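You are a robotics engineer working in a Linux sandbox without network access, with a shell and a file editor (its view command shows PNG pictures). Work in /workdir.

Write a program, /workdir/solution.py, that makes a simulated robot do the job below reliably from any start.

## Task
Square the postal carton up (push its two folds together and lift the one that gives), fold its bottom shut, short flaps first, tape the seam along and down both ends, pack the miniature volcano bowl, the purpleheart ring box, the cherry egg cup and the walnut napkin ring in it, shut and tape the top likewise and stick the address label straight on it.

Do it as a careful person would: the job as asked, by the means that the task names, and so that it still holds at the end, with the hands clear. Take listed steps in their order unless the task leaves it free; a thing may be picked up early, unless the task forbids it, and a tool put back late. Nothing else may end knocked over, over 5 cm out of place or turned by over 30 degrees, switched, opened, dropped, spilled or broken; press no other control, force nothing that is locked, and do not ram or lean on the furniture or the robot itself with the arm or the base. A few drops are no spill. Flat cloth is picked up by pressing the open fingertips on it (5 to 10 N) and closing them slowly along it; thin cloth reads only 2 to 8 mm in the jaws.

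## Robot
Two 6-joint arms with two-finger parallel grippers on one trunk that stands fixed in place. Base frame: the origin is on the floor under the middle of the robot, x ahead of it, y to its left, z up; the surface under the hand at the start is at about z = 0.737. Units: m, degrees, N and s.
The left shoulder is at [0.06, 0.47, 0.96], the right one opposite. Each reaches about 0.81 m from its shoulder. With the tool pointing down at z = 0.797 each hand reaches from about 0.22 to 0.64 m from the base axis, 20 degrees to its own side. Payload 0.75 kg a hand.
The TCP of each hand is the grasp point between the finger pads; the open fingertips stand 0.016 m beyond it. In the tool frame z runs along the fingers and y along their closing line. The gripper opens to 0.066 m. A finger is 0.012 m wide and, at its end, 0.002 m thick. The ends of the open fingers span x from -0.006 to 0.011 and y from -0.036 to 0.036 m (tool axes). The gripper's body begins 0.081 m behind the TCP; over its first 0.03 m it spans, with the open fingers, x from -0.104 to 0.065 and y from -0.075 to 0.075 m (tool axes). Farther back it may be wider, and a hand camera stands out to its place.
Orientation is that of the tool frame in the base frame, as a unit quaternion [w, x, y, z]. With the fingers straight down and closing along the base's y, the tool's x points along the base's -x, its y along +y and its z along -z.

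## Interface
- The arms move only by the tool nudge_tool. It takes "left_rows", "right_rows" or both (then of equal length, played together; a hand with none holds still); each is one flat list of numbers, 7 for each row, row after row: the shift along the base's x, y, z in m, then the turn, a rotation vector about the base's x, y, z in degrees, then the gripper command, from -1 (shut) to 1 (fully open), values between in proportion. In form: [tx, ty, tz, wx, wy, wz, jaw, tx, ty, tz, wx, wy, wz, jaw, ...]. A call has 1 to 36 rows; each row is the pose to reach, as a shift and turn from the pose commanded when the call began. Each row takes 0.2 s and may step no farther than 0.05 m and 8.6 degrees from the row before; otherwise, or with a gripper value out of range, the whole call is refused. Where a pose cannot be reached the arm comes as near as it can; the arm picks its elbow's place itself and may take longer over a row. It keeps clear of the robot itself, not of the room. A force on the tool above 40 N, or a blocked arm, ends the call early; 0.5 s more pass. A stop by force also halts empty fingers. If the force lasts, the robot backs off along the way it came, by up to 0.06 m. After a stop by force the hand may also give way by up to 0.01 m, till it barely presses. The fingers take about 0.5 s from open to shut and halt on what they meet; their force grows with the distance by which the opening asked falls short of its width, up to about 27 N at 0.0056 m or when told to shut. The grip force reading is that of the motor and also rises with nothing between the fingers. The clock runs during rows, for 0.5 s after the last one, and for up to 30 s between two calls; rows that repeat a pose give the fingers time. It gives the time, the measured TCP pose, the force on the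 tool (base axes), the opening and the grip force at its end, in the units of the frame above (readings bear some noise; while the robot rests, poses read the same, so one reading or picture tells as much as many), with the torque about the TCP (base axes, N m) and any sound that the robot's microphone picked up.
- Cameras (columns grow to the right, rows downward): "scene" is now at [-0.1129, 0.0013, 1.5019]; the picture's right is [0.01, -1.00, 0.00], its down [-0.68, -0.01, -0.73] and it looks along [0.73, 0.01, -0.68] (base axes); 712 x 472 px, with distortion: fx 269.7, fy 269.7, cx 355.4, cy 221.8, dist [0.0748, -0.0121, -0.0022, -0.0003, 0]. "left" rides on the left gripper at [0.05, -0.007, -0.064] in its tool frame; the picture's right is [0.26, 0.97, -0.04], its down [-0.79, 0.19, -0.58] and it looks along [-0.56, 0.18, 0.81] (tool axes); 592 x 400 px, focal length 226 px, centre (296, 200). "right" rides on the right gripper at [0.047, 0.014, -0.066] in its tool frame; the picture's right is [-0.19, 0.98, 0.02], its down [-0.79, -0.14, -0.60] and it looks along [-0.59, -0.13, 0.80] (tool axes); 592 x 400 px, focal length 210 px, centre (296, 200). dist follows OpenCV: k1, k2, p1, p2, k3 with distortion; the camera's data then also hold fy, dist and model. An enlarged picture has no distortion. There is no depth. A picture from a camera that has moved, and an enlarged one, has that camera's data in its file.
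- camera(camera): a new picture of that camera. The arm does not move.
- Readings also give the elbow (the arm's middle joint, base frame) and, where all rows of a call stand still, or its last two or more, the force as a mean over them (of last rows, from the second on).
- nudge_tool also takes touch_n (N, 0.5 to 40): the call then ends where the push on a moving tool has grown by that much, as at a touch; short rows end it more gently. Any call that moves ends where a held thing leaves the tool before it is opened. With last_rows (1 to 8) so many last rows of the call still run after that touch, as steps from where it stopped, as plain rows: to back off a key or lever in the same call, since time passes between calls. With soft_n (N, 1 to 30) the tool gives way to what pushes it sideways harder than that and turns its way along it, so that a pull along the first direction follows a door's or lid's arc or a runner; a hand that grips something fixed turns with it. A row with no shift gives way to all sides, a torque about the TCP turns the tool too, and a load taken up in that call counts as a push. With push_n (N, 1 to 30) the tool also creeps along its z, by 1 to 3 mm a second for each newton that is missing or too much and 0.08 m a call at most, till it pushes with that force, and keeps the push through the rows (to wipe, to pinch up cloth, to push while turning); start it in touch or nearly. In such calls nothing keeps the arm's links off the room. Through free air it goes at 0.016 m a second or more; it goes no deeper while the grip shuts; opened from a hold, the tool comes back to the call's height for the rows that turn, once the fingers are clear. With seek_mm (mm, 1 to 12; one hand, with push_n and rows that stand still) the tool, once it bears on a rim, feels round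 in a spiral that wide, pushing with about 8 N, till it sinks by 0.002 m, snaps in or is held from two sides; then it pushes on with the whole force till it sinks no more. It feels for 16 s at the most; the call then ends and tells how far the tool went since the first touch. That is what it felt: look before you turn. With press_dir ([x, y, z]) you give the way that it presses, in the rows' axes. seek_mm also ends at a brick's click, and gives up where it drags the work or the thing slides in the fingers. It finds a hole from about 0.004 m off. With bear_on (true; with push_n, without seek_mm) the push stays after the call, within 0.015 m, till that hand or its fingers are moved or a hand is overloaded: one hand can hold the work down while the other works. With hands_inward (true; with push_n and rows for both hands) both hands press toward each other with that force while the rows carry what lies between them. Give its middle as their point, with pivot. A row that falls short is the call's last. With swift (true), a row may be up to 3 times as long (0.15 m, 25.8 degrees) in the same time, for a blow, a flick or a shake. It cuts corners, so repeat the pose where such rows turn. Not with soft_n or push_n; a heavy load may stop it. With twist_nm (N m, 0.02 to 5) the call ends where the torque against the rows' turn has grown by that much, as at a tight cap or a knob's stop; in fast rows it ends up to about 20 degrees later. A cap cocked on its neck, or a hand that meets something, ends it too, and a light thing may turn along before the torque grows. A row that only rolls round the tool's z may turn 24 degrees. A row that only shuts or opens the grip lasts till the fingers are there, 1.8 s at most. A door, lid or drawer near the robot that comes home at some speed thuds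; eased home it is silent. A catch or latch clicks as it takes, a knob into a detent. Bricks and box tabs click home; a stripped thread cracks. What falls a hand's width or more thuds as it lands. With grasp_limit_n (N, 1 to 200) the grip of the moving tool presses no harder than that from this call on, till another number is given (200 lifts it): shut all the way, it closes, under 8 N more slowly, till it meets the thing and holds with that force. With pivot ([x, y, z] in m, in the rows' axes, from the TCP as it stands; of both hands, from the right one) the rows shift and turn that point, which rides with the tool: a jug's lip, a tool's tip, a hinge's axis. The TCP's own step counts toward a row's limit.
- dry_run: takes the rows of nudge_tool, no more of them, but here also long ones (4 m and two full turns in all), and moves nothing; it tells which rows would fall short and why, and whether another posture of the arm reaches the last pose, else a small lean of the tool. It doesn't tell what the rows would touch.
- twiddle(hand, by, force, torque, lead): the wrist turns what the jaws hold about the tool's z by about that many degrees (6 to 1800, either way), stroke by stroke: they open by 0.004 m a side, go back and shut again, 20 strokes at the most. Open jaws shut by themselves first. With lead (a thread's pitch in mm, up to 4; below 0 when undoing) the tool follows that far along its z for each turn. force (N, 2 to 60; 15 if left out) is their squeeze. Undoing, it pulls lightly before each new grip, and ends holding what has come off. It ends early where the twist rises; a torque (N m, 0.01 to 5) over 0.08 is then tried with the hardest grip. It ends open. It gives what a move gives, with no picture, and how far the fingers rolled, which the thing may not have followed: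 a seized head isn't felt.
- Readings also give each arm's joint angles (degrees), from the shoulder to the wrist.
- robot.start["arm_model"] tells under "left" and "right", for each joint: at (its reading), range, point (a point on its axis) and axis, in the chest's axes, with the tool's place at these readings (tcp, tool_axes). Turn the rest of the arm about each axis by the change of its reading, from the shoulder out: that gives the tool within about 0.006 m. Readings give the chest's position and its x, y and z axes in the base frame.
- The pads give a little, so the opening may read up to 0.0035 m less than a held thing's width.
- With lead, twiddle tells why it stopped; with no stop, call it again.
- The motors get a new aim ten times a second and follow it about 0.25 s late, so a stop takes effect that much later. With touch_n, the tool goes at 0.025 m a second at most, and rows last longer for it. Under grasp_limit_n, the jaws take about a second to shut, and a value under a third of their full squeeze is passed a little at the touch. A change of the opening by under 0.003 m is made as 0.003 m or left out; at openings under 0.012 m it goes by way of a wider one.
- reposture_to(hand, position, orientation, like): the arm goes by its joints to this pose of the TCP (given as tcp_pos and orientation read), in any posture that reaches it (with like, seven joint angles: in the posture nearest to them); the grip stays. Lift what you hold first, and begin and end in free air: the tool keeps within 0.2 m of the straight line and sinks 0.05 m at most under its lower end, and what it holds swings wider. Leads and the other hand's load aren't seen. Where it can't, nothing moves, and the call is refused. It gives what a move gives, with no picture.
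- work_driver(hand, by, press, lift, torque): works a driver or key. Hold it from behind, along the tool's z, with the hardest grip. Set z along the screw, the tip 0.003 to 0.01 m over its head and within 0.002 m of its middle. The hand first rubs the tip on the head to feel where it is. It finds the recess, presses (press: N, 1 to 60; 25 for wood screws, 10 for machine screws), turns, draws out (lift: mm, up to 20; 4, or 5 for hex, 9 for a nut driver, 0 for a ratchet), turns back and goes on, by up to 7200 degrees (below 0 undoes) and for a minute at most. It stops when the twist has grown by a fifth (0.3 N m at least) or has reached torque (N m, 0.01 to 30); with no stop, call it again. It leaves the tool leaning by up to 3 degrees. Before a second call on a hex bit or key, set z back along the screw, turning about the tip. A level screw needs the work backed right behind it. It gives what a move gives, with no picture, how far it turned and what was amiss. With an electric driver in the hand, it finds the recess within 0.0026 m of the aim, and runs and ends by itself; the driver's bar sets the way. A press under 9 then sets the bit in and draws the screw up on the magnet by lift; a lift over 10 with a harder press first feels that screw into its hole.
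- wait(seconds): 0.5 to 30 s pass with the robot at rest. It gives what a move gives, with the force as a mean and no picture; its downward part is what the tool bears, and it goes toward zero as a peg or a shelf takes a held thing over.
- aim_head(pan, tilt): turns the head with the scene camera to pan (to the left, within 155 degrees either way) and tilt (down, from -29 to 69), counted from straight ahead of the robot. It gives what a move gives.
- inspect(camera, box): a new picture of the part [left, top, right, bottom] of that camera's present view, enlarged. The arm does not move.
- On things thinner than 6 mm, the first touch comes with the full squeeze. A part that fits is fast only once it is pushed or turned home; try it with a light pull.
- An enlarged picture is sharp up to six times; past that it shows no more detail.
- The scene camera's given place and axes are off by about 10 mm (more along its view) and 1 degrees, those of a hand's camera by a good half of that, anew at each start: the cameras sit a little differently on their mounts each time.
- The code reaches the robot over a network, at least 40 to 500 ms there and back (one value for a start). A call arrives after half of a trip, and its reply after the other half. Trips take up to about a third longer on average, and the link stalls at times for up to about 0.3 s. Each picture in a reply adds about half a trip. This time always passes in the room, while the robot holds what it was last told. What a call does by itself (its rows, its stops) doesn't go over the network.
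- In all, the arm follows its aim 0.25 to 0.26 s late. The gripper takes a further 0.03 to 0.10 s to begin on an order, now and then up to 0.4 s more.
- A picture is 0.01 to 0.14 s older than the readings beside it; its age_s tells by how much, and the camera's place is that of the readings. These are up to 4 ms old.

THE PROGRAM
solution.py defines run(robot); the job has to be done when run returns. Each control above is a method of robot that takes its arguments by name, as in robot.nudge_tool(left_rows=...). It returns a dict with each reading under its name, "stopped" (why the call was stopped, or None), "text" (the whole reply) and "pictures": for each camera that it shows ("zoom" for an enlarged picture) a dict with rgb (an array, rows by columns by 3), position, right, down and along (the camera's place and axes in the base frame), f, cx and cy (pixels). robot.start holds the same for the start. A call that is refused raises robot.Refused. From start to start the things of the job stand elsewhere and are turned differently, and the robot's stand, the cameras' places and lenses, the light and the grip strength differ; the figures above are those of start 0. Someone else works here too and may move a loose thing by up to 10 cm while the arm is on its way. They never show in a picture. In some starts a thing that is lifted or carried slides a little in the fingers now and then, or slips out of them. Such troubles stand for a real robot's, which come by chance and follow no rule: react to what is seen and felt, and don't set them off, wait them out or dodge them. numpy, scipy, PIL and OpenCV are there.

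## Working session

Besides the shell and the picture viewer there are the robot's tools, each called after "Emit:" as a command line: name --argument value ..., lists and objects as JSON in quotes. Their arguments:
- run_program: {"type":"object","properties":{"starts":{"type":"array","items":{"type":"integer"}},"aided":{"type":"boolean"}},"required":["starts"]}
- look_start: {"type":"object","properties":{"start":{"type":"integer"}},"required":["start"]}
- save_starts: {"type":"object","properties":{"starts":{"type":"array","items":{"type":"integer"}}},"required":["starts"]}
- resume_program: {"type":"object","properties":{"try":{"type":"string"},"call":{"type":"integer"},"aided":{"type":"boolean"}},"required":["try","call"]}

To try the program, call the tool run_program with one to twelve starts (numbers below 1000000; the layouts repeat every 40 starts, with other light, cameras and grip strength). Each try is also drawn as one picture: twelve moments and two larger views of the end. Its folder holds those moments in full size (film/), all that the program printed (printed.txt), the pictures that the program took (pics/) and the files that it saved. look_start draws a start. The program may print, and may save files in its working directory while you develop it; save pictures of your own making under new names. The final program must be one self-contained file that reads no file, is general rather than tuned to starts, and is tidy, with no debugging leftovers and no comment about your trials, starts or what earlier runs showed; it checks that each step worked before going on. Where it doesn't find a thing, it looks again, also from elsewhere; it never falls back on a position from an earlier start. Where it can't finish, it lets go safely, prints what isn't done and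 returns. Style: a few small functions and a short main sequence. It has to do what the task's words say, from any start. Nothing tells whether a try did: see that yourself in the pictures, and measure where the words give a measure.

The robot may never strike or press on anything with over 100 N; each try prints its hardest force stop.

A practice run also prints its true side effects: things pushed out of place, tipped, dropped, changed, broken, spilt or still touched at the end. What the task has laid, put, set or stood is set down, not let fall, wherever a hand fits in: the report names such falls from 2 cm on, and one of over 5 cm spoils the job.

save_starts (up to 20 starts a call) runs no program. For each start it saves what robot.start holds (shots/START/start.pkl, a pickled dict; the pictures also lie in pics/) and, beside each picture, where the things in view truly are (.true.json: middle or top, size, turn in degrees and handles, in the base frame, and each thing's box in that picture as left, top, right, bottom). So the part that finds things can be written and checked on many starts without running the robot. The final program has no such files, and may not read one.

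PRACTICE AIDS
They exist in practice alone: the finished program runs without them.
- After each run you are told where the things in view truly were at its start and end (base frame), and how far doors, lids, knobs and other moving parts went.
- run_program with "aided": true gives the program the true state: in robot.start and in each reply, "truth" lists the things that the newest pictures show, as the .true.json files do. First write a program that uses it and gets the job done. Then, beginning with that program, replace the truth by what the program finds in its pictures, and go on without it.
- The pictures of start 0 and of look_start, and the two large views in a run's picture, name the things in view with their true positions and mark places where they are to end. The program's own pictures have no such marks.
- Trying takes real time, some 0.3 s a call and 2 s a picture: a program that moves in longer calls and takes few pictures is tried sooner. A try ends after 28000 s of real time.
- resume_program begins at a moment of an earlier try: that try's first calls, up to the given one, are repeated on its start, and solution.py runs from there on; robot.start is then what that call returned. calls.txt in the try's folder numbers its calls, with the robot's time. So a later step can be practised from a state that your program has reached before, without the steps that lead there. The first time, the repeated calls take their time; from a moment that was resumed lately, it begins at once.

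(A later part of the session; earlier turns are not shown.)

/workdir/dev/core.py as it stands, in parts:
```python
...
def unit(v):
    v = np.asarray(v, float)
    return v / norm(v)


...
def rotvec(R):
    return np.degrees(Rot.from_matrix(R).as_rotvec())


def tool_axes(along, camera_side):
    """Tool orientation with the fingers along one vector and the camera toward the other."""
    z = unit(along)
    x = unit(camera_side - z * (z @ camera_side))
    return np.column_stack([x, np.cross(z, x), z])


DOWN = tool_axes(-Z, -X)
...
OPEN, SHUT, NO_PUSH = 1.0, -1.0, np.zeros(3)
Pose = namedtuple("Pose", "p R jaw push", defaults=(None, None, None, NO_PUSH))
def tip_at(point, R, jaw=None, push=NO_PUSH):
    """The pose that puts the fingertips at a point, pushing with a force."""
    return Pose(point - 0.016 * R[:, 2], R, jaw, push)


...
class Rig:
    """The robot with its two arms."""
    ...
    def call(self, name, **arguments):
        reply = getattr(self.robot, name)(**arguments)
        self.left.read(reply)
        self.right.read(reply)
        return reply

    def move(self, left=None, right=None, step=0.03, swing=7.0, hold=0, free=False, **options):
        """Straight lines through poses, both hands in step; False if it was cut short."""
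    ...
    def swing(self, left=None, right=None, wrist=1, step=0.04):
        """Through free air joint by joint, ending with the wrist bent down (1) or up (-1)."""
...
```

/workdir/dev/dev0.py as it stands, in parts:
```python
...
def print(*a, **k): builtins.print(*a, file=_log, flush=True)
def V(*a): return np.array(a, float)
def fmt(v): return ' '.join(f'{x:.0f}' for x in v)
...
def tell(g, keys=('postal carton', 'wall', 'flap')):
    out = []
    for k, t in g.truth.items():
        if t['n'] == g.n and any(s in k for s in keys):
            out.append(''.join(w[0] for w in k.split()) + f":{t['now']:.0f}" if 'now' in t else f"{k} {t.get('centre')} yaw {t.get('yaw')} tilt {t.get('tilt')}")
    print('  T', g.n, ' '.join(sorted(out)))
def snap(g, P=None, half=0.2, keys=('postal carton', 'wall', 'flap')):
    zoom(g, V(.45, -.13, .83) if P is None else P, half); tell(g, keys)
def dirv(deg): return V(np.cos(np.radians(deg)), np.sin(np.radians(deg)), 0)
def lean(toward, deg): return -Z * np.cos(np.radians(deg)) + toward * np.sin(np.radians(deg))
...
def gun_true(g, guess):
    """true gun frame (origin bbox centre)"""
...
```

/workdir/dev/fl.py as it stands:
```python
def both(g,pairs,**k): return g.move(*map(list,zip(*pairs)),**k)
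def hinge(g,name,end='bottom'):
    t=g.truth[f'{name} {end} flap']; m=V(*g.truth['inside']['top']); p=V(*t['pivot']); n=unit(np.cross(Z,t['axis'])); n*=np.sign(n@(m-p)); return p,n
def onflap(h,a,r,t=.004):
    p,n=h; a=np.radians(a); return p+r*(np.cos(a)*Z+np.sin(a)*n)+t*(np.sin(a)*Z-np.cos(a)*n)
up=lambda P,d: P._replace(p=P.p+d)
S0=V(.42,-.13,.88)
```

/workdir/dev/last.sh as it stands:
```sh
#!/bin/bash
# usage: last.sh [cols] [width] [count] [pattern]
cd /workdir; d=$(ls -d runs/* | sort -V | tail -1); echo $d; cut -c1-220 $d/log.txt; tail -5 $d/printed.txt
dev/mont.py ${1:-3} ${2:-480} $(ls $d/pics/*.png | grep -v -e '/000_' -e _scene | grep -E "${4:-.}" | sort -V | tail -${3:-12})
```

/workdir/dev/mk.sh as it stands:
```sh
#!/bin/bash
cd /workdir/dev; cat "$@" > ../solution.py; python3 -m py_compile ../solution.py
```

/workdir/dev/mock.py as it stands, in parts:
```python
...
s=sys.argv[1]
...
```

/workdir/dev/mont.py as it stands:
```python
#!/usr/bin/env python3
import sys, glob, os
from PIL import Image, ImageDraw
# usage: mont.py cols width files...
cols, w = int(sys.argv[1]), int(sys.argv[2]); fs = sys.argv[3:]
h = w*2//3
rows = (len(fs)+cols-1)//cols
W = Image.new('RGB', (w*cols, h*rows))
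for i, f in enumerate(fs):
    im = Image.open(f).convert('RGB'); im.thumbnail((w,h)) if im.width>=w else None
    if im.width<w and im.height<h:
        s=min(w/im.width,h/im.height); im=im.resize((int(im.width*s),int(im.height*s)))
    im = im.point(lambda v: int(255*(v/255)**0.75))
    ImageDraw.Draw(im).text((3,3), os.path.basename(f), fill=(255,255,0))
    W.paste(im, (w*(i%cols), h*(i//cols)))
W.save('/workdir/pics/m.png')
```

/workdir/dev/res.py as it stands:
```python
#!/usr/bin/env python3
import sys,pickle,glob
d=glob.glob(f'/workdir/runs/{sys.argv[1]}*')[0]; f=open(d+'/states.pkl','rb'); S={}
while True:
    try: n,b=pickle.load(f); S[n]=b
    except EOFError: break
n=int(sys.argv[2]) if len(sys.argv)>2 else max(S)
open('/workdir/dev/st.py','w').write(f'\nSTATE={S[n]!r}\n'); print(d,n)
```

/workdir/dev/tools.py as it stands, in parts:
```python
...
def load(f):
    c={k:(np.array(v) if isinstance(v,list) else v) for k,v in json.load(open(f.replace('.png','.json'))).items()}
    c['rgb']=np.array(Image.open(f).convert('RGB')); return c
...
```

```bash
cd /workdir; dev/last.sh 4 360 8
```

```text
runs/033_start18
  T 95 bbf:0 fbf:-0 lbf:75 lw:87 postal carton [0.3, -0.165, 0.87] yaw -93.0 tilt 90 rbf:92
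  T 99 bbf:0 fbf:-0 lbf:75 lw:87 postal carton [0.289, -0.167, 0.871] yaw -93.0 tilt 90 rbf:89
  T 102 bbf:0 bw:93 fbf:-0 lbf:74 ltf:0 lw:87 postal carton [0.311, -0.143, 0.87] yaw -63.0 tilt 90 rbf:89 rtf:-0 rw:87
  !! limit 103 left 29 sing 9 56 15 0 114 46 9 128
  T 104 bbf:0 fbf:-0 lbf:74 lw:88 postal carton [0.314, -0.144, 0.87] yaw -62.0 tilt 90 rbf:89
[105] l tip 334 -13 997 err 2 -0 0 rot -0 0 1 F -3 5 -1 gap 0.0 q 59 16 86 4 44 83
[105] r tip 435 -209 995 err 1 -0 -2 rot -1 1 -0 F 8 2 1 gap 0.0 q 19 20 79 34 86 -10
[106] l tip 341 -34 879 err 1 -6 9 rot -2 -1 0 F -1 1 4 gap 0.0 q 61 50 42 -0 86 86
[106] r tip 424 -184 876 err -4 10 5 rot 1 -0 0 F -4 0 5 gap 0.0 q 38 25 88 1 66 11
  T 108 bbf:0 bw:92 fbf:-0 lbf:154 ltf:0 lw:88 postal carton [0.315, -0.145, 0.87] yaw -62.0 tilt 90 rbf:154 rtf:-0 rw:88
[109] l tip 349 -46 1019 err 0 0 -2 rot 0 0 -0 F 1 -1 -4 gap 0.0 q 60 22 71 4 52 84
[109] r tip 418 -174 1023 err -1 0 1 rot 0 -0 -0 F -1 -0 -2 gap 0.0 q 24 18 77 35 86 -4
  T 110 bbf:0 fbf:-0 lbf:94 lw:88 postal carton [0.314, -0.145, 0.87] yaw -62.0 tilt 90 rbf:92
  !! limit 111 left -99 sing 56 76 48 0 25 -25 79 86
  !! limit 111 right -99 sing 94 28 37 0 44 35 105 17
  ! 111 ['right hand out of reach, approached as far as the arm can: row 3 (row 3: the arm is stretched; short by 0.008 m and 2.0 degrees)']
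[113] l tip 309 -113 1034 err 0 1 2 rot 0 0 0 F -2 5 -2 gap 0.0 q 73 37 44 -20 69 90
[113] r tip 453 -117 1016 err 1 0 -8 rot -1 1 0 F -2 -1 1 gap 0.0 q 29 55 14 39 119 31
  !! limit 114 right -99 sing 99 29 55 0 14 39 119 31
  ! 114 ['right hand out of reach, approached as far as the arm can: row 1 (row 1: the arm is stretched; short by 0.024 m and 5.0 degrees)']
[116] l tip 299 -128 1017 err 0 1 3 rot 0 0 0 F -2 4 -1 gap 0.0 q 76 41 40 -24 70 90
[116] r tip 454 -117 997 err 0 -0 -7 rot -1 1 -0 F -3 -2 0 gap 0.0 q 29 55 18 38 117 30
  !! limit 117 right -99 sing 99 29 55 0 18 38 117 30
  ! 117 ['right hand out of reach, approached as far as the arm can: row 1 (row 1: the arm is stretched; short by 0.004 m and 1.0 degrees)']
[119] l tip 301 -132 1010 err 0 -1 -0 rot 0 0 0 F 2 -7 2 gap 0.0 q 76 43 39 -25 70 90
[119] r tip 455 -118 982 err 0 -0 -9 rot -1 1 0 F -4 -3 0 gap 0.0 q 29 58 16 38 119 31
  T 120 bbf:0 btf:0 bw:92 fbf:-0 lbf:94 lw:88 postal carton [0.314, -0.145, 0.87] yaw -62.0 tilt 90 rbf:92 rtf:-0 rw:88
[121] l tip 339 -136 993 err -7 -7 30 rot -2 -2 -1 F -5 3 14 gap 0.0 q 73 43 44 -27 61 85
[121] r tip 420 -95 960 err 0 -1 -3 rot 0 -0 -0 F 11 6 2 gap 0.0 q 32 46 43 36 105 31
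  T 122 bbf:0 btf:1 bw:88 fbf:11 lbf:93 lw:92 postal carton [0.326, -0.156, 0.87] yaw -61.0 tilt 90 rbf:92 rtf:-0 rw:92
[123] l tip 359 -125 951 err 0 -2 25 rot -2 -1 0 F -1 -0 3 gap 0.0 q 67 40 56 -15 48 80
[123] r tip 407 -101 924 err -1 -0 -1 rot 0 -0 0 F 9 5 -1 gap 0.0 q 32 35 69 36 84 20
  T 124 bbf:2 btf:2 bw:88 fbf:27 ftf:0 lbf:93 lw:92 postal carton [0.344, -0.133, 0.87] yaw -66.0 tilt 90 rbf:92 rw:92
[125] l tip 355 -125 917 err -3 -3 5 rot -0 -0 -0 F -1 -1 5 gap 0.0 q 67 42 57 -15 47 80
[125] r tip 410 -100 914 err 2 0 2 rot 1 -1 -0 F 2 0 4 gap 0.0 q 32 36 70 36 82 19
  T 127 bbf:2 bw:88 fbf:21 ftf:0 lbf:93 lw:92 postal carton [0.346, -0.101, 0.87] yaw -75.0 tilt 90 rbf:92 rtf:-0 rw:92
[128] l tip 328 -138 978 err -1 -1 -1 rot 0 0 0 F -3 10 -2 gap 0.0 q 72 44 43 -21 62 84
[128] r tip 437 -85 978 err -0 0 -1 rot 0 0 0 F -11 -7 -3 gap 0.0 q 32 49 34 37 106 33
  T 129 bbf:1 btf:2 bw:88 fbf:21 ftf:0 lbf:93 lw:92 postal carton [0.348, -0.097, 0.87] yaw -75.0 tilt 90 rbf:92 rw:92
```

View /workdir/pics/m.png

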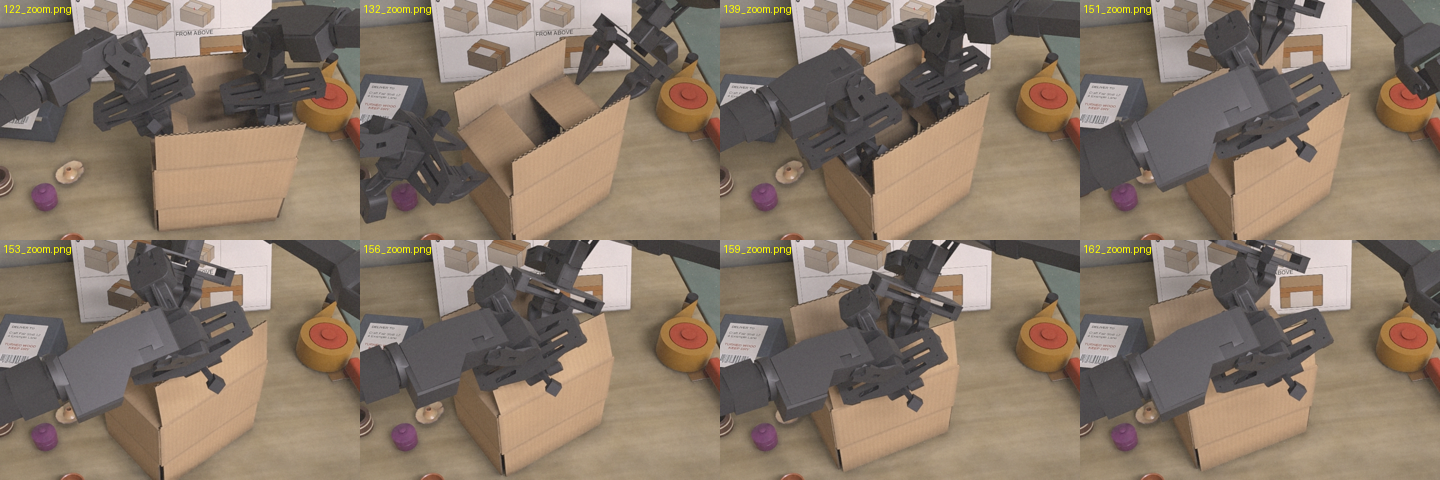

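```bash
cd /workdir/dev
./res.py 033 110; cat > e3.py <<'E'
def run(robot):
    g = Rig(robot); T=g.T
    H=[hinge(g,'front'),hinge(g,'back')]; u=unit(hinge(g,'left')[1])
    def P(a,r,t=.004,F=0):
        return [tip_at(onflap(h,a,r,t),tool_axes(-Z+s*u*.8+h[1]*l,c),SHUT,F*unit(onflap(h,a,r,0)-onflap(h,a,r,1))) for h,s,l,c in zip(H,(1,-1),(.3,0),(-X,-X))]
    g.move(*P(0,.1,.03),free=True)
    g.move(*P(0,.06,.025),free=True)
    both(g,[P(0,.06),P(20,.06,F=1.5)],step=.006); snap(g,S0)
    both(g,[P(45,.055,F=2)],step=.006); snap(g,S0)
    both(g,[P(70,.05,F=2.5),P(90,.05,F=3)],step=.006); snap(g,S0)
    both(g,[P(100,.05,F=5)],step=.006); g.call('wait',seconds=8); snap(g,S0)
    both(g,[P(70,.05),P(20,.06)],step=.015); snap(g,S0)
E
./mk.sh core.py dev0.py st.py fl.py e3.py;  python3 mock.py 033_start18 17; grep tip /tmp/log.txt | cut -d' ' -f1,2,20- | paste - -
```

```text
/workdir/runs/033_start18 110
mock done
[111] l 4.0 q 77 44 36 -23 67 87	[111] r 4.0 q 31 50 25 39 99 34
[112] l 4.0 q 76 42 47 -25 58 91	[112] r 4.0 q 31 44 43 39 89 26
[113] l 4.0 q 72 40 52 -23 54 87	[113] r 4.0 q 31 32 64 39 82 21
[116] l 4.0 q 70 39 56 -22 50 87	[116] r 4.0 q 31 29 73 40 77 17
[118] l 4.0 q 68 40 61 -24 43 88	[118] r 4.0 q 31 28 82 41 71 12
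[120] l 4.0 q 68 41 62 -24 42 89	[120] r 4.0 q 31 29 83 41 70 11
[123] l 4.0 q 72 40 52 -23 54 87	[123] r 4.0 q 31 32 64 39 82 21
```

Emit:
resume_program --try "033_start18" --call 110 --aided true

```text
start 18: the program ran to its end; ended at 292 s after 14 calls; force stops 0; side effects: none; picture: runs/034_start18/film.png
truly, at the start (base frame, m): postal carton middle [0.412, -0.072, 0.746], turned -111.0 degrees; miniature volcano bowl middle [0.454, 0.081, 0.755], turned 130.0 degrees; postal carton inside top [0.37, -0.057, 0.822], turned -111.0 degrees; purpleheart ring box middle [0.403, 0.127, 0.764], turned -103.0 degrees; cherry egg cup middle [0.287, 0.081, 0.763], turned 120.0 degrees; walnut napkin ring middle [0.451, 0.211, 0.761], turned -16.0 degrees; address label middle [0.581, 0.16, 0.819], turned -106.0 degrees; postal carton back bottom flap middle [0.276, -0.181, 0.755], turned to 0.0 degrees (shut 90.0, open 0.0); postal carton back wall middle [0.359, -0.213, 0.755], turned to 178.0 degrees (shut 90.0, open 0.0); postal carton front bottom flap middle [0.329, -0.041, 0.746], turned to 0.0 degrees (shut 90.0, open 0.0); postal carton left bottom flap middle [0.343, -0.014, 0.752], turned to 0.0 degrees (shut 90.0, open 0.0); postal carton left wall middle [0.423, -0.044, 0.752], turned to 2.0 degrees (shut 90.0, open 0.0); jaw screw middle [0.369, 0.294, 0.778], turned -169.0 degrees; postal carton back top flap middle [0.442, -0.244, 0.755], turned to 0.0 degrees (shut 90.0, open 0.0); postal carton front top flap middle [0.495, -0.104, 0.746], turned to 0.0 degrees (shut 90.0, open 0.0); jaw screw middle [0.414, 0.303, 0.778], turned -169.0 degrees
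truly, at the end (base frame, m): postal carton middle [0.346, -0.127, 0.87], turned -72.0 degrees; miniature volcano bowl middle [0.454, 0.083, 0.755], turned 131.0 degrees; postal carton inside top [0.419, -0.104, 0.915], turned -72.0 degrees; purpleheart ring box middle [0.403, 0.127, 0.764], turned -103.0 degrees; cherry egg cup middle [0.287, 0.081, 0.763], turned 120.0 degrees; walnut napkin ring middle [0.451, 0.211, 0.761], turned -16.0 degrees; address label middle [0.581, 0.16, 0.819], turned -106.0 degrees; postal carton front bottom flap middle [0.352, -0.125, 0.959], turned to 9.7 degrees (shut 90.0, open 0.0); postal carton back bottom flap middle [0.462, -0.085, 0.944], turned to 53.0 degrees (shut 90.0, open 0.0); postal carton right bottom flap middle [0.439, -0.167, 0.916], turned to 91.4 degrees (shut 90.0, open 0.0); postal carton left bottom flap middle [0.398, -0.036, 0.915], turned to 93.2 degrees (shut 90.0, open 0.0); postal carton back wall middle [0.491, -0.075, 0.87], turned to 88.3 degrees (shut 90.0, open 0.0); postal carton right wall middle [0.452, -0.203, 0.87], turned to 91.7 degrees (shut 90.0, open 0.0); postal carton left wall middle [0.386, 0.0, 0.87], turned to 91.7 degrees (shut 90.0, open 0.0); postal carton front top flap middle [0.345, -0.128, 0.782], turned to -1.4 degrees (shut 90.0, open 0.0); postal carton back top flap middle [0.49, -0.076, 0.782], turned to 1.1 degrees (shut 90.0, open 0.0)
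truly, parts that move: postal carton back bottom flap turns from 90 (shut) to 0 (open) degrees: 0 at the start, 0 to 90.4 on the way, 53 at the end; postal carton back wall turns from 90 (shut) to 0 (open) degrees: 178 at the start, 87.7 to 178 on the way, 88.3 at the end; postal carton front bottom flap turns from 90 (shut) to 0 (open) degrees: 0 at the start, -0.1 to 21.3 on the way, 9.7 at the end; postal carton left bottom flap turns from 90 (shut) to 0 (open) degrees: 0 at the start, 0 to 154.4 on the way, 93.2 at the end; postal carton left wall turns from 90 (shut) to 0 (open) degrees: 2 at the start, 2 to 92.3 on the way, 91.7 at the end; postal carton back top flap turns from 90 (shut) to 0 (open) degrees: 0 at the start, 0 to 9.8 on the way, 1.1 at the end; postal carton front top flap turns from 90 (shut) to 0 (open) degrees: 0 at the start, -3 to 0.3 on the way, -1.4 at the end; postal carton right bottom flap turns from 90 (shut) to 0 (open) degrees: 160.7 at the start, 89 to 160.7 on the way, 91.4 at the end
```

```bash
cd /workdir; dev/last.sh 5 300 5
```

```text
runs/034_start18
[111] l tip 283 -161 1018 err -4 -3 -3 rot 0 0 -0 F -2 10 -2 gap 0.0 q 77 45 34 -23 67 87
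[111] r tip 478 -64 1020 err -0 0 -1 rot -0 -0 0 F -10 -5 -2 gap 0.0 q 31 50 25 39 99 34
[112] l tip 294 -157 980 err 2 -1 -1 rot 0 -0 0 F 2 -12 1 gap 0.0 q 76 43 46 -24 58 90
[112] r tip 475 -65 979 err 1 1 -2 rot 0 0 0 F 12 7 2 gap 0.0 q 31 45 42 39 90 26
[113] l tip 314 -142 981 err -15 -5 2 rot -0 0 -1 F -2 -12 1 gap 0.0 q 73 39 52 -22 53 88
[113] r tip 439 -87 980 err 2 -1 2 rot 0 -0 -1 F 12 6 3 gap 0.0 q 31 32 65 39 81 21
  T 115 bbf:13 btf:0 bw:90 fbf:12 ftf:0 lbf:93 lw:90 postal carton [0.301, -0.148, 0.87] yaw -66.0 tilt 90 rbf:92 rw:90
[116] l tip 324 -140 974 err -22 -11 11 rot -2 -0 -2 F -3 -10 4 gap 0.0 q 72 38 56 -22 49 87
[116] r tip 421 -95 971 err 1 -1 8 rot 1 -1 -1 F 10 5 6 gap 0.0 q 31 27 74 41 76 17
  T 117 bbf:31 btf:1 bw:90 fbf:21 ftf:-1 lbf:93 lw:90 postal carton [0.302, -0.147, 0.87] yaw -66.0 tilt 90 rbf:92 rw:90
[118] l tip 329 -136 931 err -29 -13 6 rot -1 0 -2 F -5 -3 6 gap 0.0 q 71 40 62 -23 43 89
[118] r tip 409 -102 927 err 1 -1 2 rot 1 -1 -1 F 4 2 5 gap 0.0 q 31 27 83 42 70 11
  T 119 bbf:83 btf:7 bw:88 fbf:18 ftf:-2 lbf:93 lw:92 postal carton [0.324, -0.139, 0.87] yaw -69.0 tilt 90 rbf:92 rw:92
[120] l tip 330 -134 917 err -28 -11 0 rot -0 0 -2 F -4 -3 6 gap 0.0 q 71 40 63 -24 42 89
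[120] r tip 410 -102 918 err 2 -1 2 rot 1 -0 -1 F 4 0 12 gap 0.0 q 31 28 83 42 69 11
  T 122 bbf:90 btf:10 bw:88 fbf:18 ftf:-3 lbf:93 lw:92 postal carton [0.328, -0.138, 0.87] yaw -69.0 tilt 90 rbf:92 rw:92
[123] l tip 332 -135 982 err 3 3 3 rot -0 0 0 F -3 9 -2 gap 0.0 q 72 39 52 -22 54 87
[123] r tip 436 -87 979 err -1 -1 0 rot -0 0 -0 F -8 -4 -2 gap 0.0 q 31 32 64 39 82 21
  T 124 bbf:53 btf:1 bw:88 fbf:10 ftf:-1 lbf:93 lw:92 postal carton [0.346, -0.127, 0.87] yaw -72.0 tilt 90 rbf:91 rtf:-0 rw:92
```

View /workdir/pics/m.png

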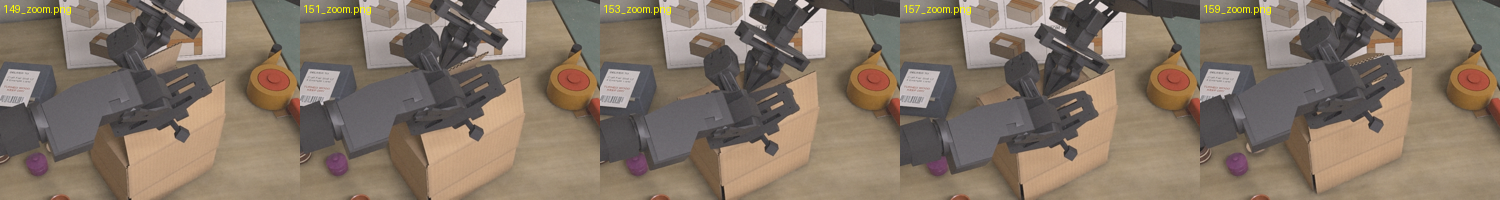

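```bash
cd /workdir/dev; ./res.py 034 112; cat > e3.py <<'E'
def run(robot):
    g = Rig(robot); T=g.T
    def rd(): g.call('camera',camera='scene'); tell(g,('flap','left wall','postal'))
    H=[hinge(g,'front'),hinge(g,'back')]; u=unit(hinge(g,'left')[1])
    def P(a,r,t=.004,F=0):
        return [tip_at(onflap(h,a,r,t),tool_axes(-Z+s*u*.8+h[1]*l,c),SHUT,F*unit(onflap(h,a,r,0)-onflap(h,a,r,1))) for h,s,l,c in zip(H,(1,-1),(.3,0),(-X,-X))]
    both(g,[P(0,.058,F=1),P(15,.058,F=6),P(45,.062,F=7)],step=.006); rd()
    both(g,[P(70,.06,F=6),P(90,.055,F=6)],step=.006); g.call('wait',seconds=8); snap(g,S0)
    both(g,[P(70,.055),P(30,.08)],step=.015); snap(g,S0)
    g.move(right=Pose(g.right.p+.15*u+.03*Z))
    m=(hinge(g,'front')[0]+hinge(g,'back')[0])/2; u=unit(hinge(g,'left')[1])
    R=tool_axes(lean(u,35),u)
    g.swing(tip_at(m-.06*u+.08*Z,tool_axes(lean(u,35),-u),OPEN))
    g.move(tip_at(m-.06*u+.004*Z,g.left.goal.R,OPEN,-11*Z),step=.008); snap(g,S0)
E
./mk.sh core.py dev0.py st.py fl.py e3.py;  python3 mock.py 034_start18 2; grep tip /tmp/log.txt | cut -d' ' -f1,2,20- | tail -2
```

```text
/workdir/runs/034_start18 112
mock done
[122] l 66.0 q 60 25 70 3 50 -5
[123] l 66.0 q 60 29 79 4 37 -7
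```

Emit:
resume_program --try "034_start18" --call 112 --aided true

```text
start 18: the program ran to its end; ended at 298 s after 12 calls; force stops 0; side effects: pk carton back bottom is still touched; pk carton front bottom is still touched; picture: runs/035_start18/film.png
truly, at the start (base frame, m): postal carton middle [0.412, -0.072, 0.746], turned -111.0 degrees; miniature volcano bowl middle [0.454, 0.081, 0.755], turned 130.0 degrees; postal carton inside top [0.37, -0.057, 0.822], turned -111.0 degrees; purpleheart ring box middle [0.403, 0.127, 0.764], turned -103.0 degrees; cherry egg cup middle [0.287, 0.081, 0.763], turned 120.0 degrees; walnut napkin ring middle [0.451, 0.211, 0.761], turned -16.0 degrees; address label middle [0.581, 0.16, 0.819], turned -106.0 degrees; postal carton back bottom flap middle [0.276, -0.181, 0.755], turned to 0.0 degrees (shut 90.0, open 0.0); postal carton back wall middle [0.359, -0.213, 0.755], turned to 178.0 degrees (shut 90.0, open 0.0); postal carton front bottom flap middle [0.329, -0.041, 0.746], turned to 0.0 degrees (shut 90.0, open 0.0); postal carton left bottom flap middle [0.343, -0.014, 0.752], turned to 0.0 degrees (shut 90.0, open 0.0); postal carton left wall middle [0.423, -0.044, 0.752], turned to 2.0 degrees (shut 90.0, open 0.0); jaw screw middle [0.369, 0.294, 0.778], turned -169.0 degrees; postal carton back top flap middle [0.442, -0.244, 0.755], turned to 0.0 degrees (shut 90.0, open 0.0); postal carton front top flap middle [0.495, -0.104, 0.746], turned to 0.0 degrees (shut 90.0, open 0.0); jaw screw middle [0.414, 0.303, 0.778], turned -169.0 degrees
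truly, at the end (base frame, m): postal carton middle [0.307, -0.145, 0.87], turned -64.0 degrees; miniature volcano bowl middle [0.454, 0.083, 0.755], turned 131.0 degrees; postal carton inside top [0.376, -0.11, 0.915], turned -64.0 degrees; purpleheart ring box middle [0.403, 0.127, 0.764], turned -103.0 degrees; cherry egg cup middle [0.287, 0.081, 0.763], turned 120.0 degrees; walnut napkin ring middle [0.451, 0.211, 0.761], turned -16.0 degrees; address label middle [0.581, 0.16, 0.819], turned -106.0 degrees; postal carton left bottom flap middle [0.346, -0.052, 0.915], turned to 93.4 degrees (shut 90.0, open 0.0); postal carton front bottom flap middle [0.342, -0.128, 0.921], turned to 90.4 degrees (shut 90.0, open 0.0); postal carton left wall middle [0.33, -0.017, 0.87], turned to 87.9 degrees (shut 90.0, open 0.0); postal carton back bottom flap middle [0.413, -0.098, 0.922], turned to 89.3 degrees (shut 90.0, open 0.0); postal carton back wall middle [0.447, -0.081, 0.87], turned to 92.1 degrees (shut 90.0, open 0.0); postal carton right bottom flap middle [0.409, -0.174, 0.916], turned to 91.6 degrees (shut 90.0, open 0.0); postal carton left top flap middle [0.33, -0.017, 0.785], turned to 0.0 degrees (shut 90.0, open 0.0); postal carton right wall middle [0.425, -0.208, 0.87], turned to 87.9 degrees (shut 90.0, open 0.0); postal carton front top flap middle [0.308, -0.144, 0.782], turned to 0.4 degrees (shut 90.0, open 0.0)
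truly, parts that move: postal carton back bottom flap turns from 90 (shut) to 0 (open) degrees: 0 at the start, 0 to 90.4 on the way, 89.3 at the end; postal carton back wall turns from 90 (shut) to 0 (open) degrees: 178 at the start, 91.7 to 178 on the way, 92.1 at the end; postal carton front bottom flap turns from 90 (shut) to 0 (open) degrees: 0 at the start, -0.1 to 90.4 on the way, 90.4 at the end; postal carton left bottom flap turns from 90 (shut) to 0 (open) degrees: 0 at the start, 0 to 93.5 on the way, 93.4 at the end; postal carton left wall turns from 90 (shut) to 0 (open) degrees: 2 at the start, 2 to 88.3 on the way, 87.9 at the end; postal carton back top flap turns from 90 (shut) to 0 (open) degrees: 0 at the start, 0 to 3.5 on the way, 1.5 at the end; postal carton front top flap turns from 90 (shut) to 0 (open) degrees: 0 at the start, -1.7 to 0.5 on the way, 0.4 at the end; postal carton right bottom flap turns from 90 (shut) to 0 (open) degrees: 91.7 at the start, 91.6 to 91.7 on the way, 91.6 at the end
```

```bash
cd /workdir; dev/last.sh 3 440 3
```

```text
runs/035_start18
[113] l tip 350 -123 964 err -0 3 -3 rot 0 0 0 F -2 -11 3 gap 0.0 q 69 39 56 -22 50 86
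[113] r tip 413 -99 963 err -3 -2 -4 rot -0 0 -0 F 10 7 3 gap 0.0 q 31 27 76 40 77 17
  T 114 bbf:46 btf:1 fbf:45 ftf:0 lbf:93 lw:88 postal carton [0.306, -0.144, 0.87] yaw -64.0 tilt 90 rbf:92
[115] l tip 371 -113 923 err 8 7 -2 rot 0 0 1 F 1 -1 6 gap 0.0 q 67 40 62 -23 43 88
[115] r tip 398 -106 919 err -5 -3 -6 rot -0 1 0 F 0 -3 11 gap 0.0 q 31 27 84 41 71 11
  T 118 bbf:90 btf:4 bw:92 fbf:90 ftf:-2 lbf:93 lw:88 postal carton [0.31, -0.144, 0.87] yaw -64.0 tilt 90 rbf:92 rw:88
[119] l tip 349 -125 990 err 2 3 -2 rot -0 0 0 F -1 -0 -3 gap 0.0 q 70 38 52 -21 54 84
[119] r tip 417 -95 991 err -2 -0 -1 rot 0 0 -0 F -6 -3 -1 gap 0.0 q 31 27 70 39 81 20
  T 120 bbf:53 btf:2 bw:92 fbf:53 ftf:0 lbf:93 lw:88 postal carton [0.307, -0.144, 0.87] yaw -64.0 tilt 90 rbf:92 rw:88
[121] r tip 482 -232 1021 err -1 -2 -0 rot 0 0 -0 F -8 -2 -3 gap 0.0 q 14 28 63 38 97 10
[122] l tip 352 -56 1004 err -1 2 3 rot -0 -0 0 F 3 -8 -0 gap 65.9 q 60 25 71 4 50 -8
[123] l tip 354 -55 927 err 2 3 2 rot 0 -0 0 F -1 3 18 gap 65.1 q 60 28 80 5 37 -9
  T 124 bbf:89 bw:92 fbf:90 ftf:0 lbf:93 ltf:0 lw:88 postal carton [0.307, -0.144, 0.87] yaw -64.0 tilt 90 rbf:92 rw:88
```

View /workdir/pics/m.png

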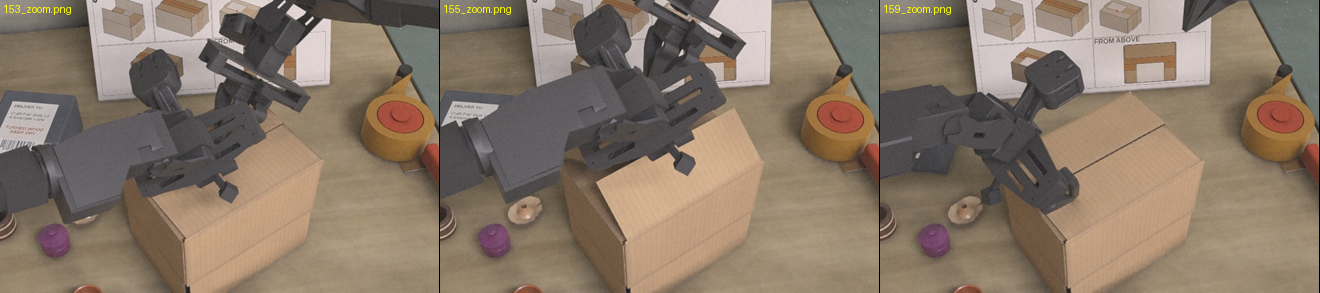

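```bash
cd /workdir
cp dev/e3.py dev/long0.py; ls runs/023_start18/pics/*.png runs/024_start18/pics/*.png runs/025_start18/pics/*.png | tr '\n' ' '; sed -n '/^def run/,$p' runs/023_start18/solution.py | cut -c1-260;  dev/mont.py 3 500 runs/007_start18/pics/00[456]_zoom.png $(ls runs/023_start18/pics/*.png | grep -v -e /000_ -e scene | head -6)
```

```text
runs/023_start18/pics/000_left.png runs/023_start18/pics/000_right.png runs/023_start18/pics/000_scene.png runs/023_start18/pics/005_right.png runs/023_start18/pics/008_right.png runs/023_start18/pics/012_right.png runs/023_start18/pics/013_scene.png runs/023_start18/pics/014_zoom.png runs/023_start18/pics/015_zoom.png runs/023_start18/pics/017_zoom.png runs/024_start18/pics/019_zoom.png runs/024_start18/pics/020_right.png runs/024_start18/pics/022_scene.png runs/024_start18/pics/023_zoom.png runs/024_start18/pics/025_right.png runs/024_start18/pics/027_zoom.png runs/024_start18/pics/028_right.png runs/024_start18/pics/031_right.png runs/024_start18/pics/032_zoom.png runs/024_start18/pics/034_right.png runs/024_start18/pics/035_zoom.png runs/024_start18/pics/038_right.png runs/024_start18/pics/039_zoom.png runs/025_start18/pics/028_right.png runs/025_start18/pics/033_right.png runs/025_start18/pics/035_right.png runs/025_start18/pics/037_left.png runs/025_start18/pics/039_right.png runs/025_start18/pics/040_scene.png runs/025_start18/pics/041_zoom.png runs/025_start18/pics/043_right.png runs/025_start18/pics/044_zoom.png runs/025_start18/pics/045_left.png def run(robot):
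    g = Rig(robot); g.T=T=0.744
    g.call('aim_head', pan=-10, tilt=52)
    t=dict(centre=[.492,-.449],yaw=5); gx=dirv(t['yaw']); gy=np.cross(Z,gx); o=V(*t['centre'][:2],T)
    H=o-.045*gx-.017*gy; R=tool_axes(-Z,-gx)
    g.swing(left=Pose(V(.3,.3,1.05),DOWN),right=tip_at(H+.12*Z,R,.6))
    g.move(right=tip_at(H+.008*Z,R),free=True); g.call('camera',camera='right')
    g.move(right=Pose(jaw=SHUT),hold=2)
    g.move(right=tip_at(H+.2*Z,R),step=.02,free=True); g.call('camera',camera='right'); g.show('gun','tape')
    R2=tool_axes(dirv(30),Z)
    g.swing(right=Pose(V(.42,-.2,1.12),R2),wrist=-1); g.call('camera',camera='right'); g.show('gun','tape')
    snap(g,V(.42,-.2,1.0),.13,('gun',))
    snap(g,V(.42,-.18,.94),.05,('gun',))
    g.move(right=Pose(V(.42,-.2,1.12),turn(R2[:,2],-100)@R2))
    snap(g,V(.47,-.29,1.12),.13,('gun',))
```

View /workdir/pics/m.png

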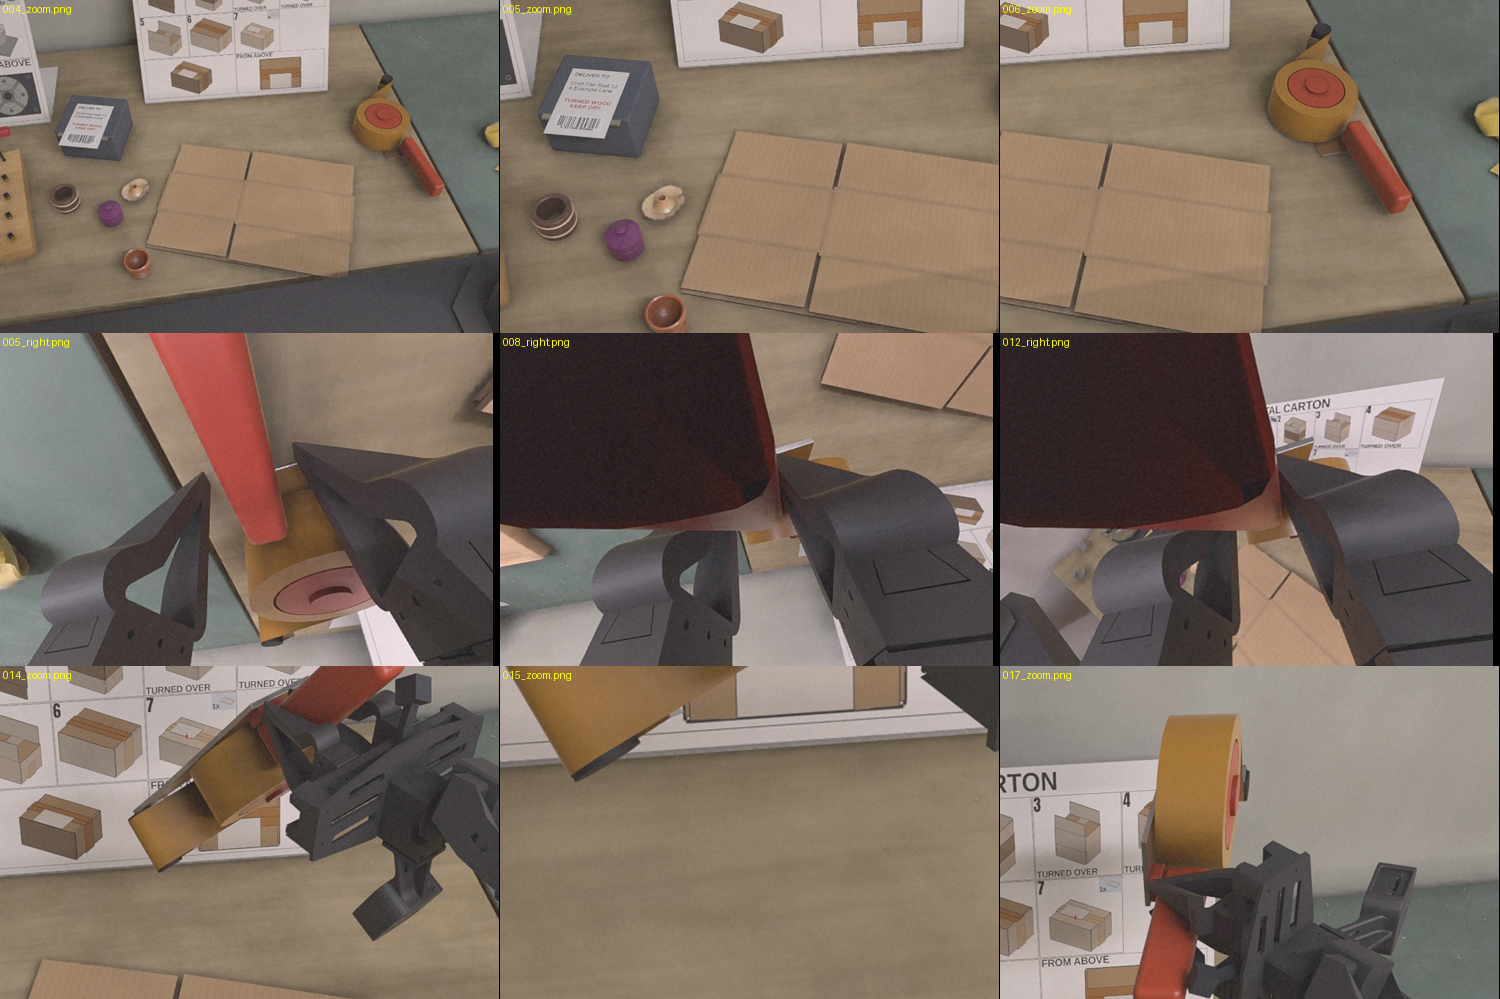

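```bash
cd /workdir/dev; python3 -c "
import pickle;s=pickle.load(open('../shots/18/start.pkl','rb'));m=s['arm_model']['right'];print([j['range'] for j in m['joints']] if 'joints' in m else m.keys())"
./res.py 035 124; cat > gun0.py <<'E'
ROLLER=V(.141,-.05,0)
def gun_axes(d,phi):
    x=-Z*np.cos(np.radians(phi))+d*np.sin(np.radians(phi)); z=np.cross(Z,d)
    return np.column_stack([x,np.cross(z,x),z])
def measure(g,update=True):
    a=g.right
    if g.truth['tape gun']['n']!=g.n: g.call('camera',camera='scene')
    if g.truth['tape gun']['n']!=g.n: print('no gun'); return
    c,G=gun_true(g,a.R@g.G); o=a.R.T@(c+G@ROLLER-a.p); Gt=a.R.T@G
    if update: g.G=Gt; g.o=o
    B=np.column_stack([g.d,np.cross(Z,g.d),Z]); x=B.T@G[:,0]; z=B.T@G[:,2]
    print('  roller(box)',fmt(B.T@(c+G@ROLLER-g.m)*1000),'phi',fmt([np.degrees(np.arctan2(x[0],-x[2]))]),'skew,roll',fmt(np.degrees(z[[0,2]])),'in tool',fmt(o*1000),fmt(rotvec(Gt@np.diag([1,-1,-1.]))))
def gun(g,s,h,phi,Fs=0,Fz=0,l=0):
    R=gun_axes(g.d,phi)@g.G.T; return Pose(g.m+s*g.d+h*Z+l*np.cross(Z,g.d)-R@g.o,R,None,Fs*g.d+(Fz+4.4)*Z)
E
cat > e3.py <<'E'
def run(robot):
    g = Rig(robot); T=g.T
    g.m=(hinge(g,'front')[0]+hinge(g,'back')[0])/2+.002*Z; g.d=hinge(g,'right')[1]; t=g.truth['tape gun']; print(t)
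    gx=dirv(t['yaw']); gy=np.cross(Z,gx); o=V(*t['centre'][:2],T)
    H=o-.05*gx-.017*gy+.029*Z; gx2=dirv(t['yaw']+3); R=tool_axes(lean(gx2,25),gx2); z=R[:,2]; g.G=R.T@np.column_stack([gx,gy,Z])
    g.swing(right=tip_at(H-.08*z+.03*Z,R,.6))
    g.move(right=tip_at(H+.025*z,R),free=True)
    g.move(right=Pose(jaw=SHUT),hold=2); snap(g,H,.15,('gun',)); measure(g)
    R2=tool_axes(-Z,gx2)
    g.move(right=tip_at(H+.22*Z,R2,None,4.4*Z),step=.02); snap(g,H+.2*Z,.2,('gun',)); measure(g)
    g.swing(right=tip_at(H+.25*Z,DOWN)); measure(g)
    g.move(right=gun(g,-.17,.0,0)); snap(g,V(.42,-.2,1.0),.25,('gun',)); measure(g)
E
./mk.sh core.py dev0.py st.py fl.py gun0.py e3.py;  python3 mock.py 035_start18 12; grep tip /tmp/log.txt | cut -d' ' -f1,2,20- | tail -7
```

```text
dict_keys(['at', 'range', 'point', 'axis', 'slides', 'tcp', 'tool_axes'])
/workdir/runs/035_start18 124Traceback (most recent call last):
  File "/workdir/dev/mock.py", line 30, in <module>
    S['run'](Mock()); os.system("grep '!!' log.txt | cut -c1-150 | head -20; echo mock done")
    ~~~~~~~~^^^^^^^^
  File "<string>", line 347, in run
KeyError: 'tape gun'
```

```bash
cd /workdir/dev; python3 -c "
import pickle;s=pickle.load(open('../shots/18/start.pkl','rb'));m=s['arm_model']['right'];print(m['range'])"
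sed -i "s/g.call('camera',camera='scene')$/zoom(g,a.p,.12)/" gun0.py; sed -i "s/t=g.truth\['tape gun'\]; print(t)/t=dict(centre=[.492,-.449],yaw=5)/" e3.py
sed -i "s/    if g.truth\['tape gun'\]\['n'\]/    if g.truth.get('tape gun',dict(n=0))['n']/" gun0.py
./mk.sh core.py dev0.py st.py fl.py gun0.py e3.py;  python3 mock.py 035_start18 12; grep tip /tmp/log.txt | cut -d' ' -f1,2,4-6,20- | tail -7
```

```text
[[-175.0, 175.0], [-104.0, 70.0], [0.0, 0.0], [2.0, 178.0], [-175.0, 175.0], [-105.0, 126.0], [-175.0, 175.0]]
[126] r 410 -475 876 52.8 q -4 -6 136 12 26 159
[127] r 454 -469 750 52.8 q -2 22 131 66 5 105
[128] r 454 -469 750 4.0 q -2 22 131 66 5 105
[132] r 444 -470 993 4.0 q -0 5 93 0 81 172
[136] r 444 -470 1023 4.0 q -0 5 88 0 87 -0Traceback (most recent call last):
  File "/workdir/dev/mock.py", line 30, in <module>
    S['run'](Mock()); os.system("grep '!!' log.txt | cut -c1-150 | head -20; echo mock done")
    ~~~~~~~~^^^^^^^^
  File "<string>", line 356, in run
  File "<string>", line 344, in gun
AttributeError: 'Rig' object has no attribute 'o'
```

```bash
cd /workdir/dev; sed -i "s/lean(gx2,25)/lean(gx2,0)/; s/g.G=R.T@np.column_stack(\[gx,gy,Z\])/g.G=turn(Y,-30)@R.T@np.column_stack([gx,gy,Z]); g.o=V(.165,.033,.1)/; s/H+.025\*z/H+.022*z/" e3.py
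./mk.sh core.py dev0.py st.py fl.py gun0.py e3.py;  python3 mock.py 035_start18 12; grep tip /tmp/log.txt | cut -d' ' -f1,2,4-6,20- | tail -7
```

```text
mock done
[126] r 444 -470 883 52.8 q -0 12 107 0 62 172
[127] r 444 -470 751 52.8 q -0 28 113 0 40 172
[128] r 444 -470 751 4.0 q -0 28 113 0 40 172
[132] r 444 -470 993 4.0 q -0 5 93 0 81 172
[136] r 444 -470 1023 4.0 q -0 5 88 0 87 -0
[138] r 465 -285 1109 4.0 q 26 -18 117 -8 21 6
```

Emit:
resume_program --try "035_start18" --call 124 --aided true

```text
start 18: the program ran to its end; ended at 324 s after 12 calls; force stops 0; side effects: pk carton back bottom is still touched; pk carton front bottom is still touched; pk gun is still touched; picture: runs/036_start18/film.png
truly, at the start (base frame, m): postal carton middle [0.412, -0.072, 0.746], turned -111.0 degrees; miniature volcano bowl middle [0.454, 0.081, 0.755], turned 130.0 degrees; postal carton inside top [0.37, -0.057, 0.822], turned -111.0 degrees; purpleheart ring box middle [0.403, 0.127, 0.764], turned -103.0 degrees; cherry egg cup middle [0.287, 0.081, 0.763], turned 120.0 degrees; walnut napkin ring middle [0.451, 0.211, 0.761], turned -16.0 degrees; address label middle [0.581, 0.16, 0.819], turned -106.0 degrees; postal carton back bottom flap middle [0.276, -0.181, 0.755], turned to 0.0 degrees (shut 90.0, open 0.0); postal carton back wall middle [0.359, -0.213, 0.755], turned to 178.0 degrees (shut 90.0, open 0.0); postal carton front bottom flap middle [0.329, -0.041, 0.746], turned to 0.0 degrees (shut 90.0, open 0.0); postal carton left bottom flap middle [0.343, -0.014, 0.752], turned to 0.0 degrees (shut 90.0, open 0.0); postal carton left wall middle [0.423, -0.044, 0.752], turned to 2.0 degrees (shut 90.0, open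 0.0); jaw screw middle [0.369, 0.294, 0.778], turned -169.0 degrees; postal carton back top flap middle [0.442, -0.244, 0.755], turned to 0.0 degrees (shut 90.0, open 0.0); postal carton front top flap middle [0.495, -0.104, 0.746], turned to 0.0 degrees (shut 90.0, open 0.0); jaw screw middle [0.414, 0.303, 0.778], turned -169.0 degrees
truly, at the end (base frame, m): postal carton middle [0.307, -0.145, 0.87], turned -64.0 degrees; miniature volcano bowl middle [0.454, 0.083, 0.755], turned 131.0 degrees; postal carton inside top [0.376, -0.111, 0.915], turned -64.0 degrees; purpleheart ring box middle [0.403, 0.127, 0.764], turned -103.0 degrees; cherry egg cup middle [0.287, 0.081, 0.763], turned 120.0 degrees; walnut napkin ring middle [0.451, 0.211, 0.761], turned -16.0 degrees; address label middle [0.581, 0.16, 0.819], turned -106.0 degrees; postal carton left bottom flap middle [0.346, -0.052, 0.915], turned to 93.4 degrees (shut 90.0, open 0.0); postal carton front bottom flap middle [0.342, -0.128, 0.921], turned to 90.4 degrees (shut 90.0, open 0.0); postal carton left wall middle [0.33, -0.017, 0.87], turned to 88.0 degrees (shut 90.0, open 0.0); postal carton back bottom flap middle [0.413, -0.098, 0.922], turned to 89.3 degrees (shut 90.0, open 0.0); red tape gun middle [0.459, -0.318, 1.055], turned -24.0 degrees; postal carton back wall middle [0.447, -0.081, 0.87], turned to 92.0 degrees (shut 90.0, open 0.0); postal carton right bottom flap middle [0.409, -0.174, 0.916], turned to 91.6 degrees (shut 90.0, open 0.0); postal carton left top flap middle [0.33, -0.017, 0.785], turned to 0.0 degrees (shut 90.0, open 0.0); postal carton front top flap middle [0.308, -0.145, 0.782], turned to 0.4 degrees (shut 90.0, open 0.0)
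truly, parts that move: postal carton back bottom flap turns from 90 (shut) to 0 (open) degrees: 0 at the start, 0 to 90.4 on the way, 89.3 at the end; postal carton back wall turns from 90 (shut) to 0 (open) degrees: 178 at the start, 91.7 to 178 on the way, 92 at the end; postal carton front bottom flap turns from 90 (shut) to 0 (open) degrees: 0 at the start, -0.1 to 90.4 on the way, 90.4 at the end; postal carton left bottom flap turns from 90 (shut) to 0 (open) degrees: 0 at the start, 0 to 93.5 on the way, 93.4 at the end; postal carton left wall turns from 90 (shut) to 0 (open) degrees: 2 at the start, 2 to 88.3 on the way, 88 at the end; postal carton back top flap turns from 90 (shut) to 0 (open) degrees: 0 at the start, 0 to 3.5 on the way, 1.5 at the end; postal carton front top flap turns from 90 (shut) to 0 (open) degrees: 0 at the start, -1.7 to 0.5 on the way, 0.4 at the end; postal carton right bottom flap turns from 90 (shut) to 0 (open) degrees: 91.7 at the start, 91.6 to 91.7 on the way, 91.6 at the end
```

```bash
cd /workdir; dev/last.sh 4 370 4
```

```text
runs/036_start18
[126] r tip 441 -470 884 err -3 0 1 rot 0 -0 0 F 6 0 -1 gap 52.9 q 0 11 107 0 61 172
[127] r tip 441 -471 750 err -3 -1 -2 rot -0 -0 -0 F 1 1 2 gap 52.9 q -0 28 113 -0 39 172
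[128] r tip 439 -472 748 err -4 -1 -3 rot -0 0 -0 F 0 -0 2 gap 22.1 q -0 28 113 -0 39 172
  T 130 tape gun [0.492, -0.449, 0.773] yaw 6.0 tilt 0
  roller(box) -447 -84 -150 phi -90 skew,roll -0 57 in tool 194 39 -10 -0 0 2
[131] r tip 443 -472 993 err -0 -2 -0 rot -0 -0 -0 F -0 1 -8 gap 21.6 q -0 5 94 -0 81 172
  T 132 tape gun [0.49, -0.445, 0.978] yaw 11.0 tilt 47
  roller(box) -386 -88 134 phi -167 skew,roll 48 31 in tool 177 -21 -49 -54 21 -4
[134] r tip 444 -471 1021 err 0 -1 -2 rot 0 0 -0 F -0 0 -8 gap 21.6 q -0 5 88 0 87 0
  roller(box) -290 253 160 phi 137 skew,roll -48 32 in tool 179 -10 -46 -53 19 -1
[135] r tip 448 -292 1111 err 0 -1 0 rot 1 0 -0 F -3 -4 -3 gap 21.9 q 54 12 117 -105 95 138
  T 136 tape gun [0.459, -0.318, 1.055] yaw -24.0 tilt 137
  roller(box) -260 -92 30 phi -37 skew,roll 26 -41 in tool 187 13 85 -14 -30 -7
```

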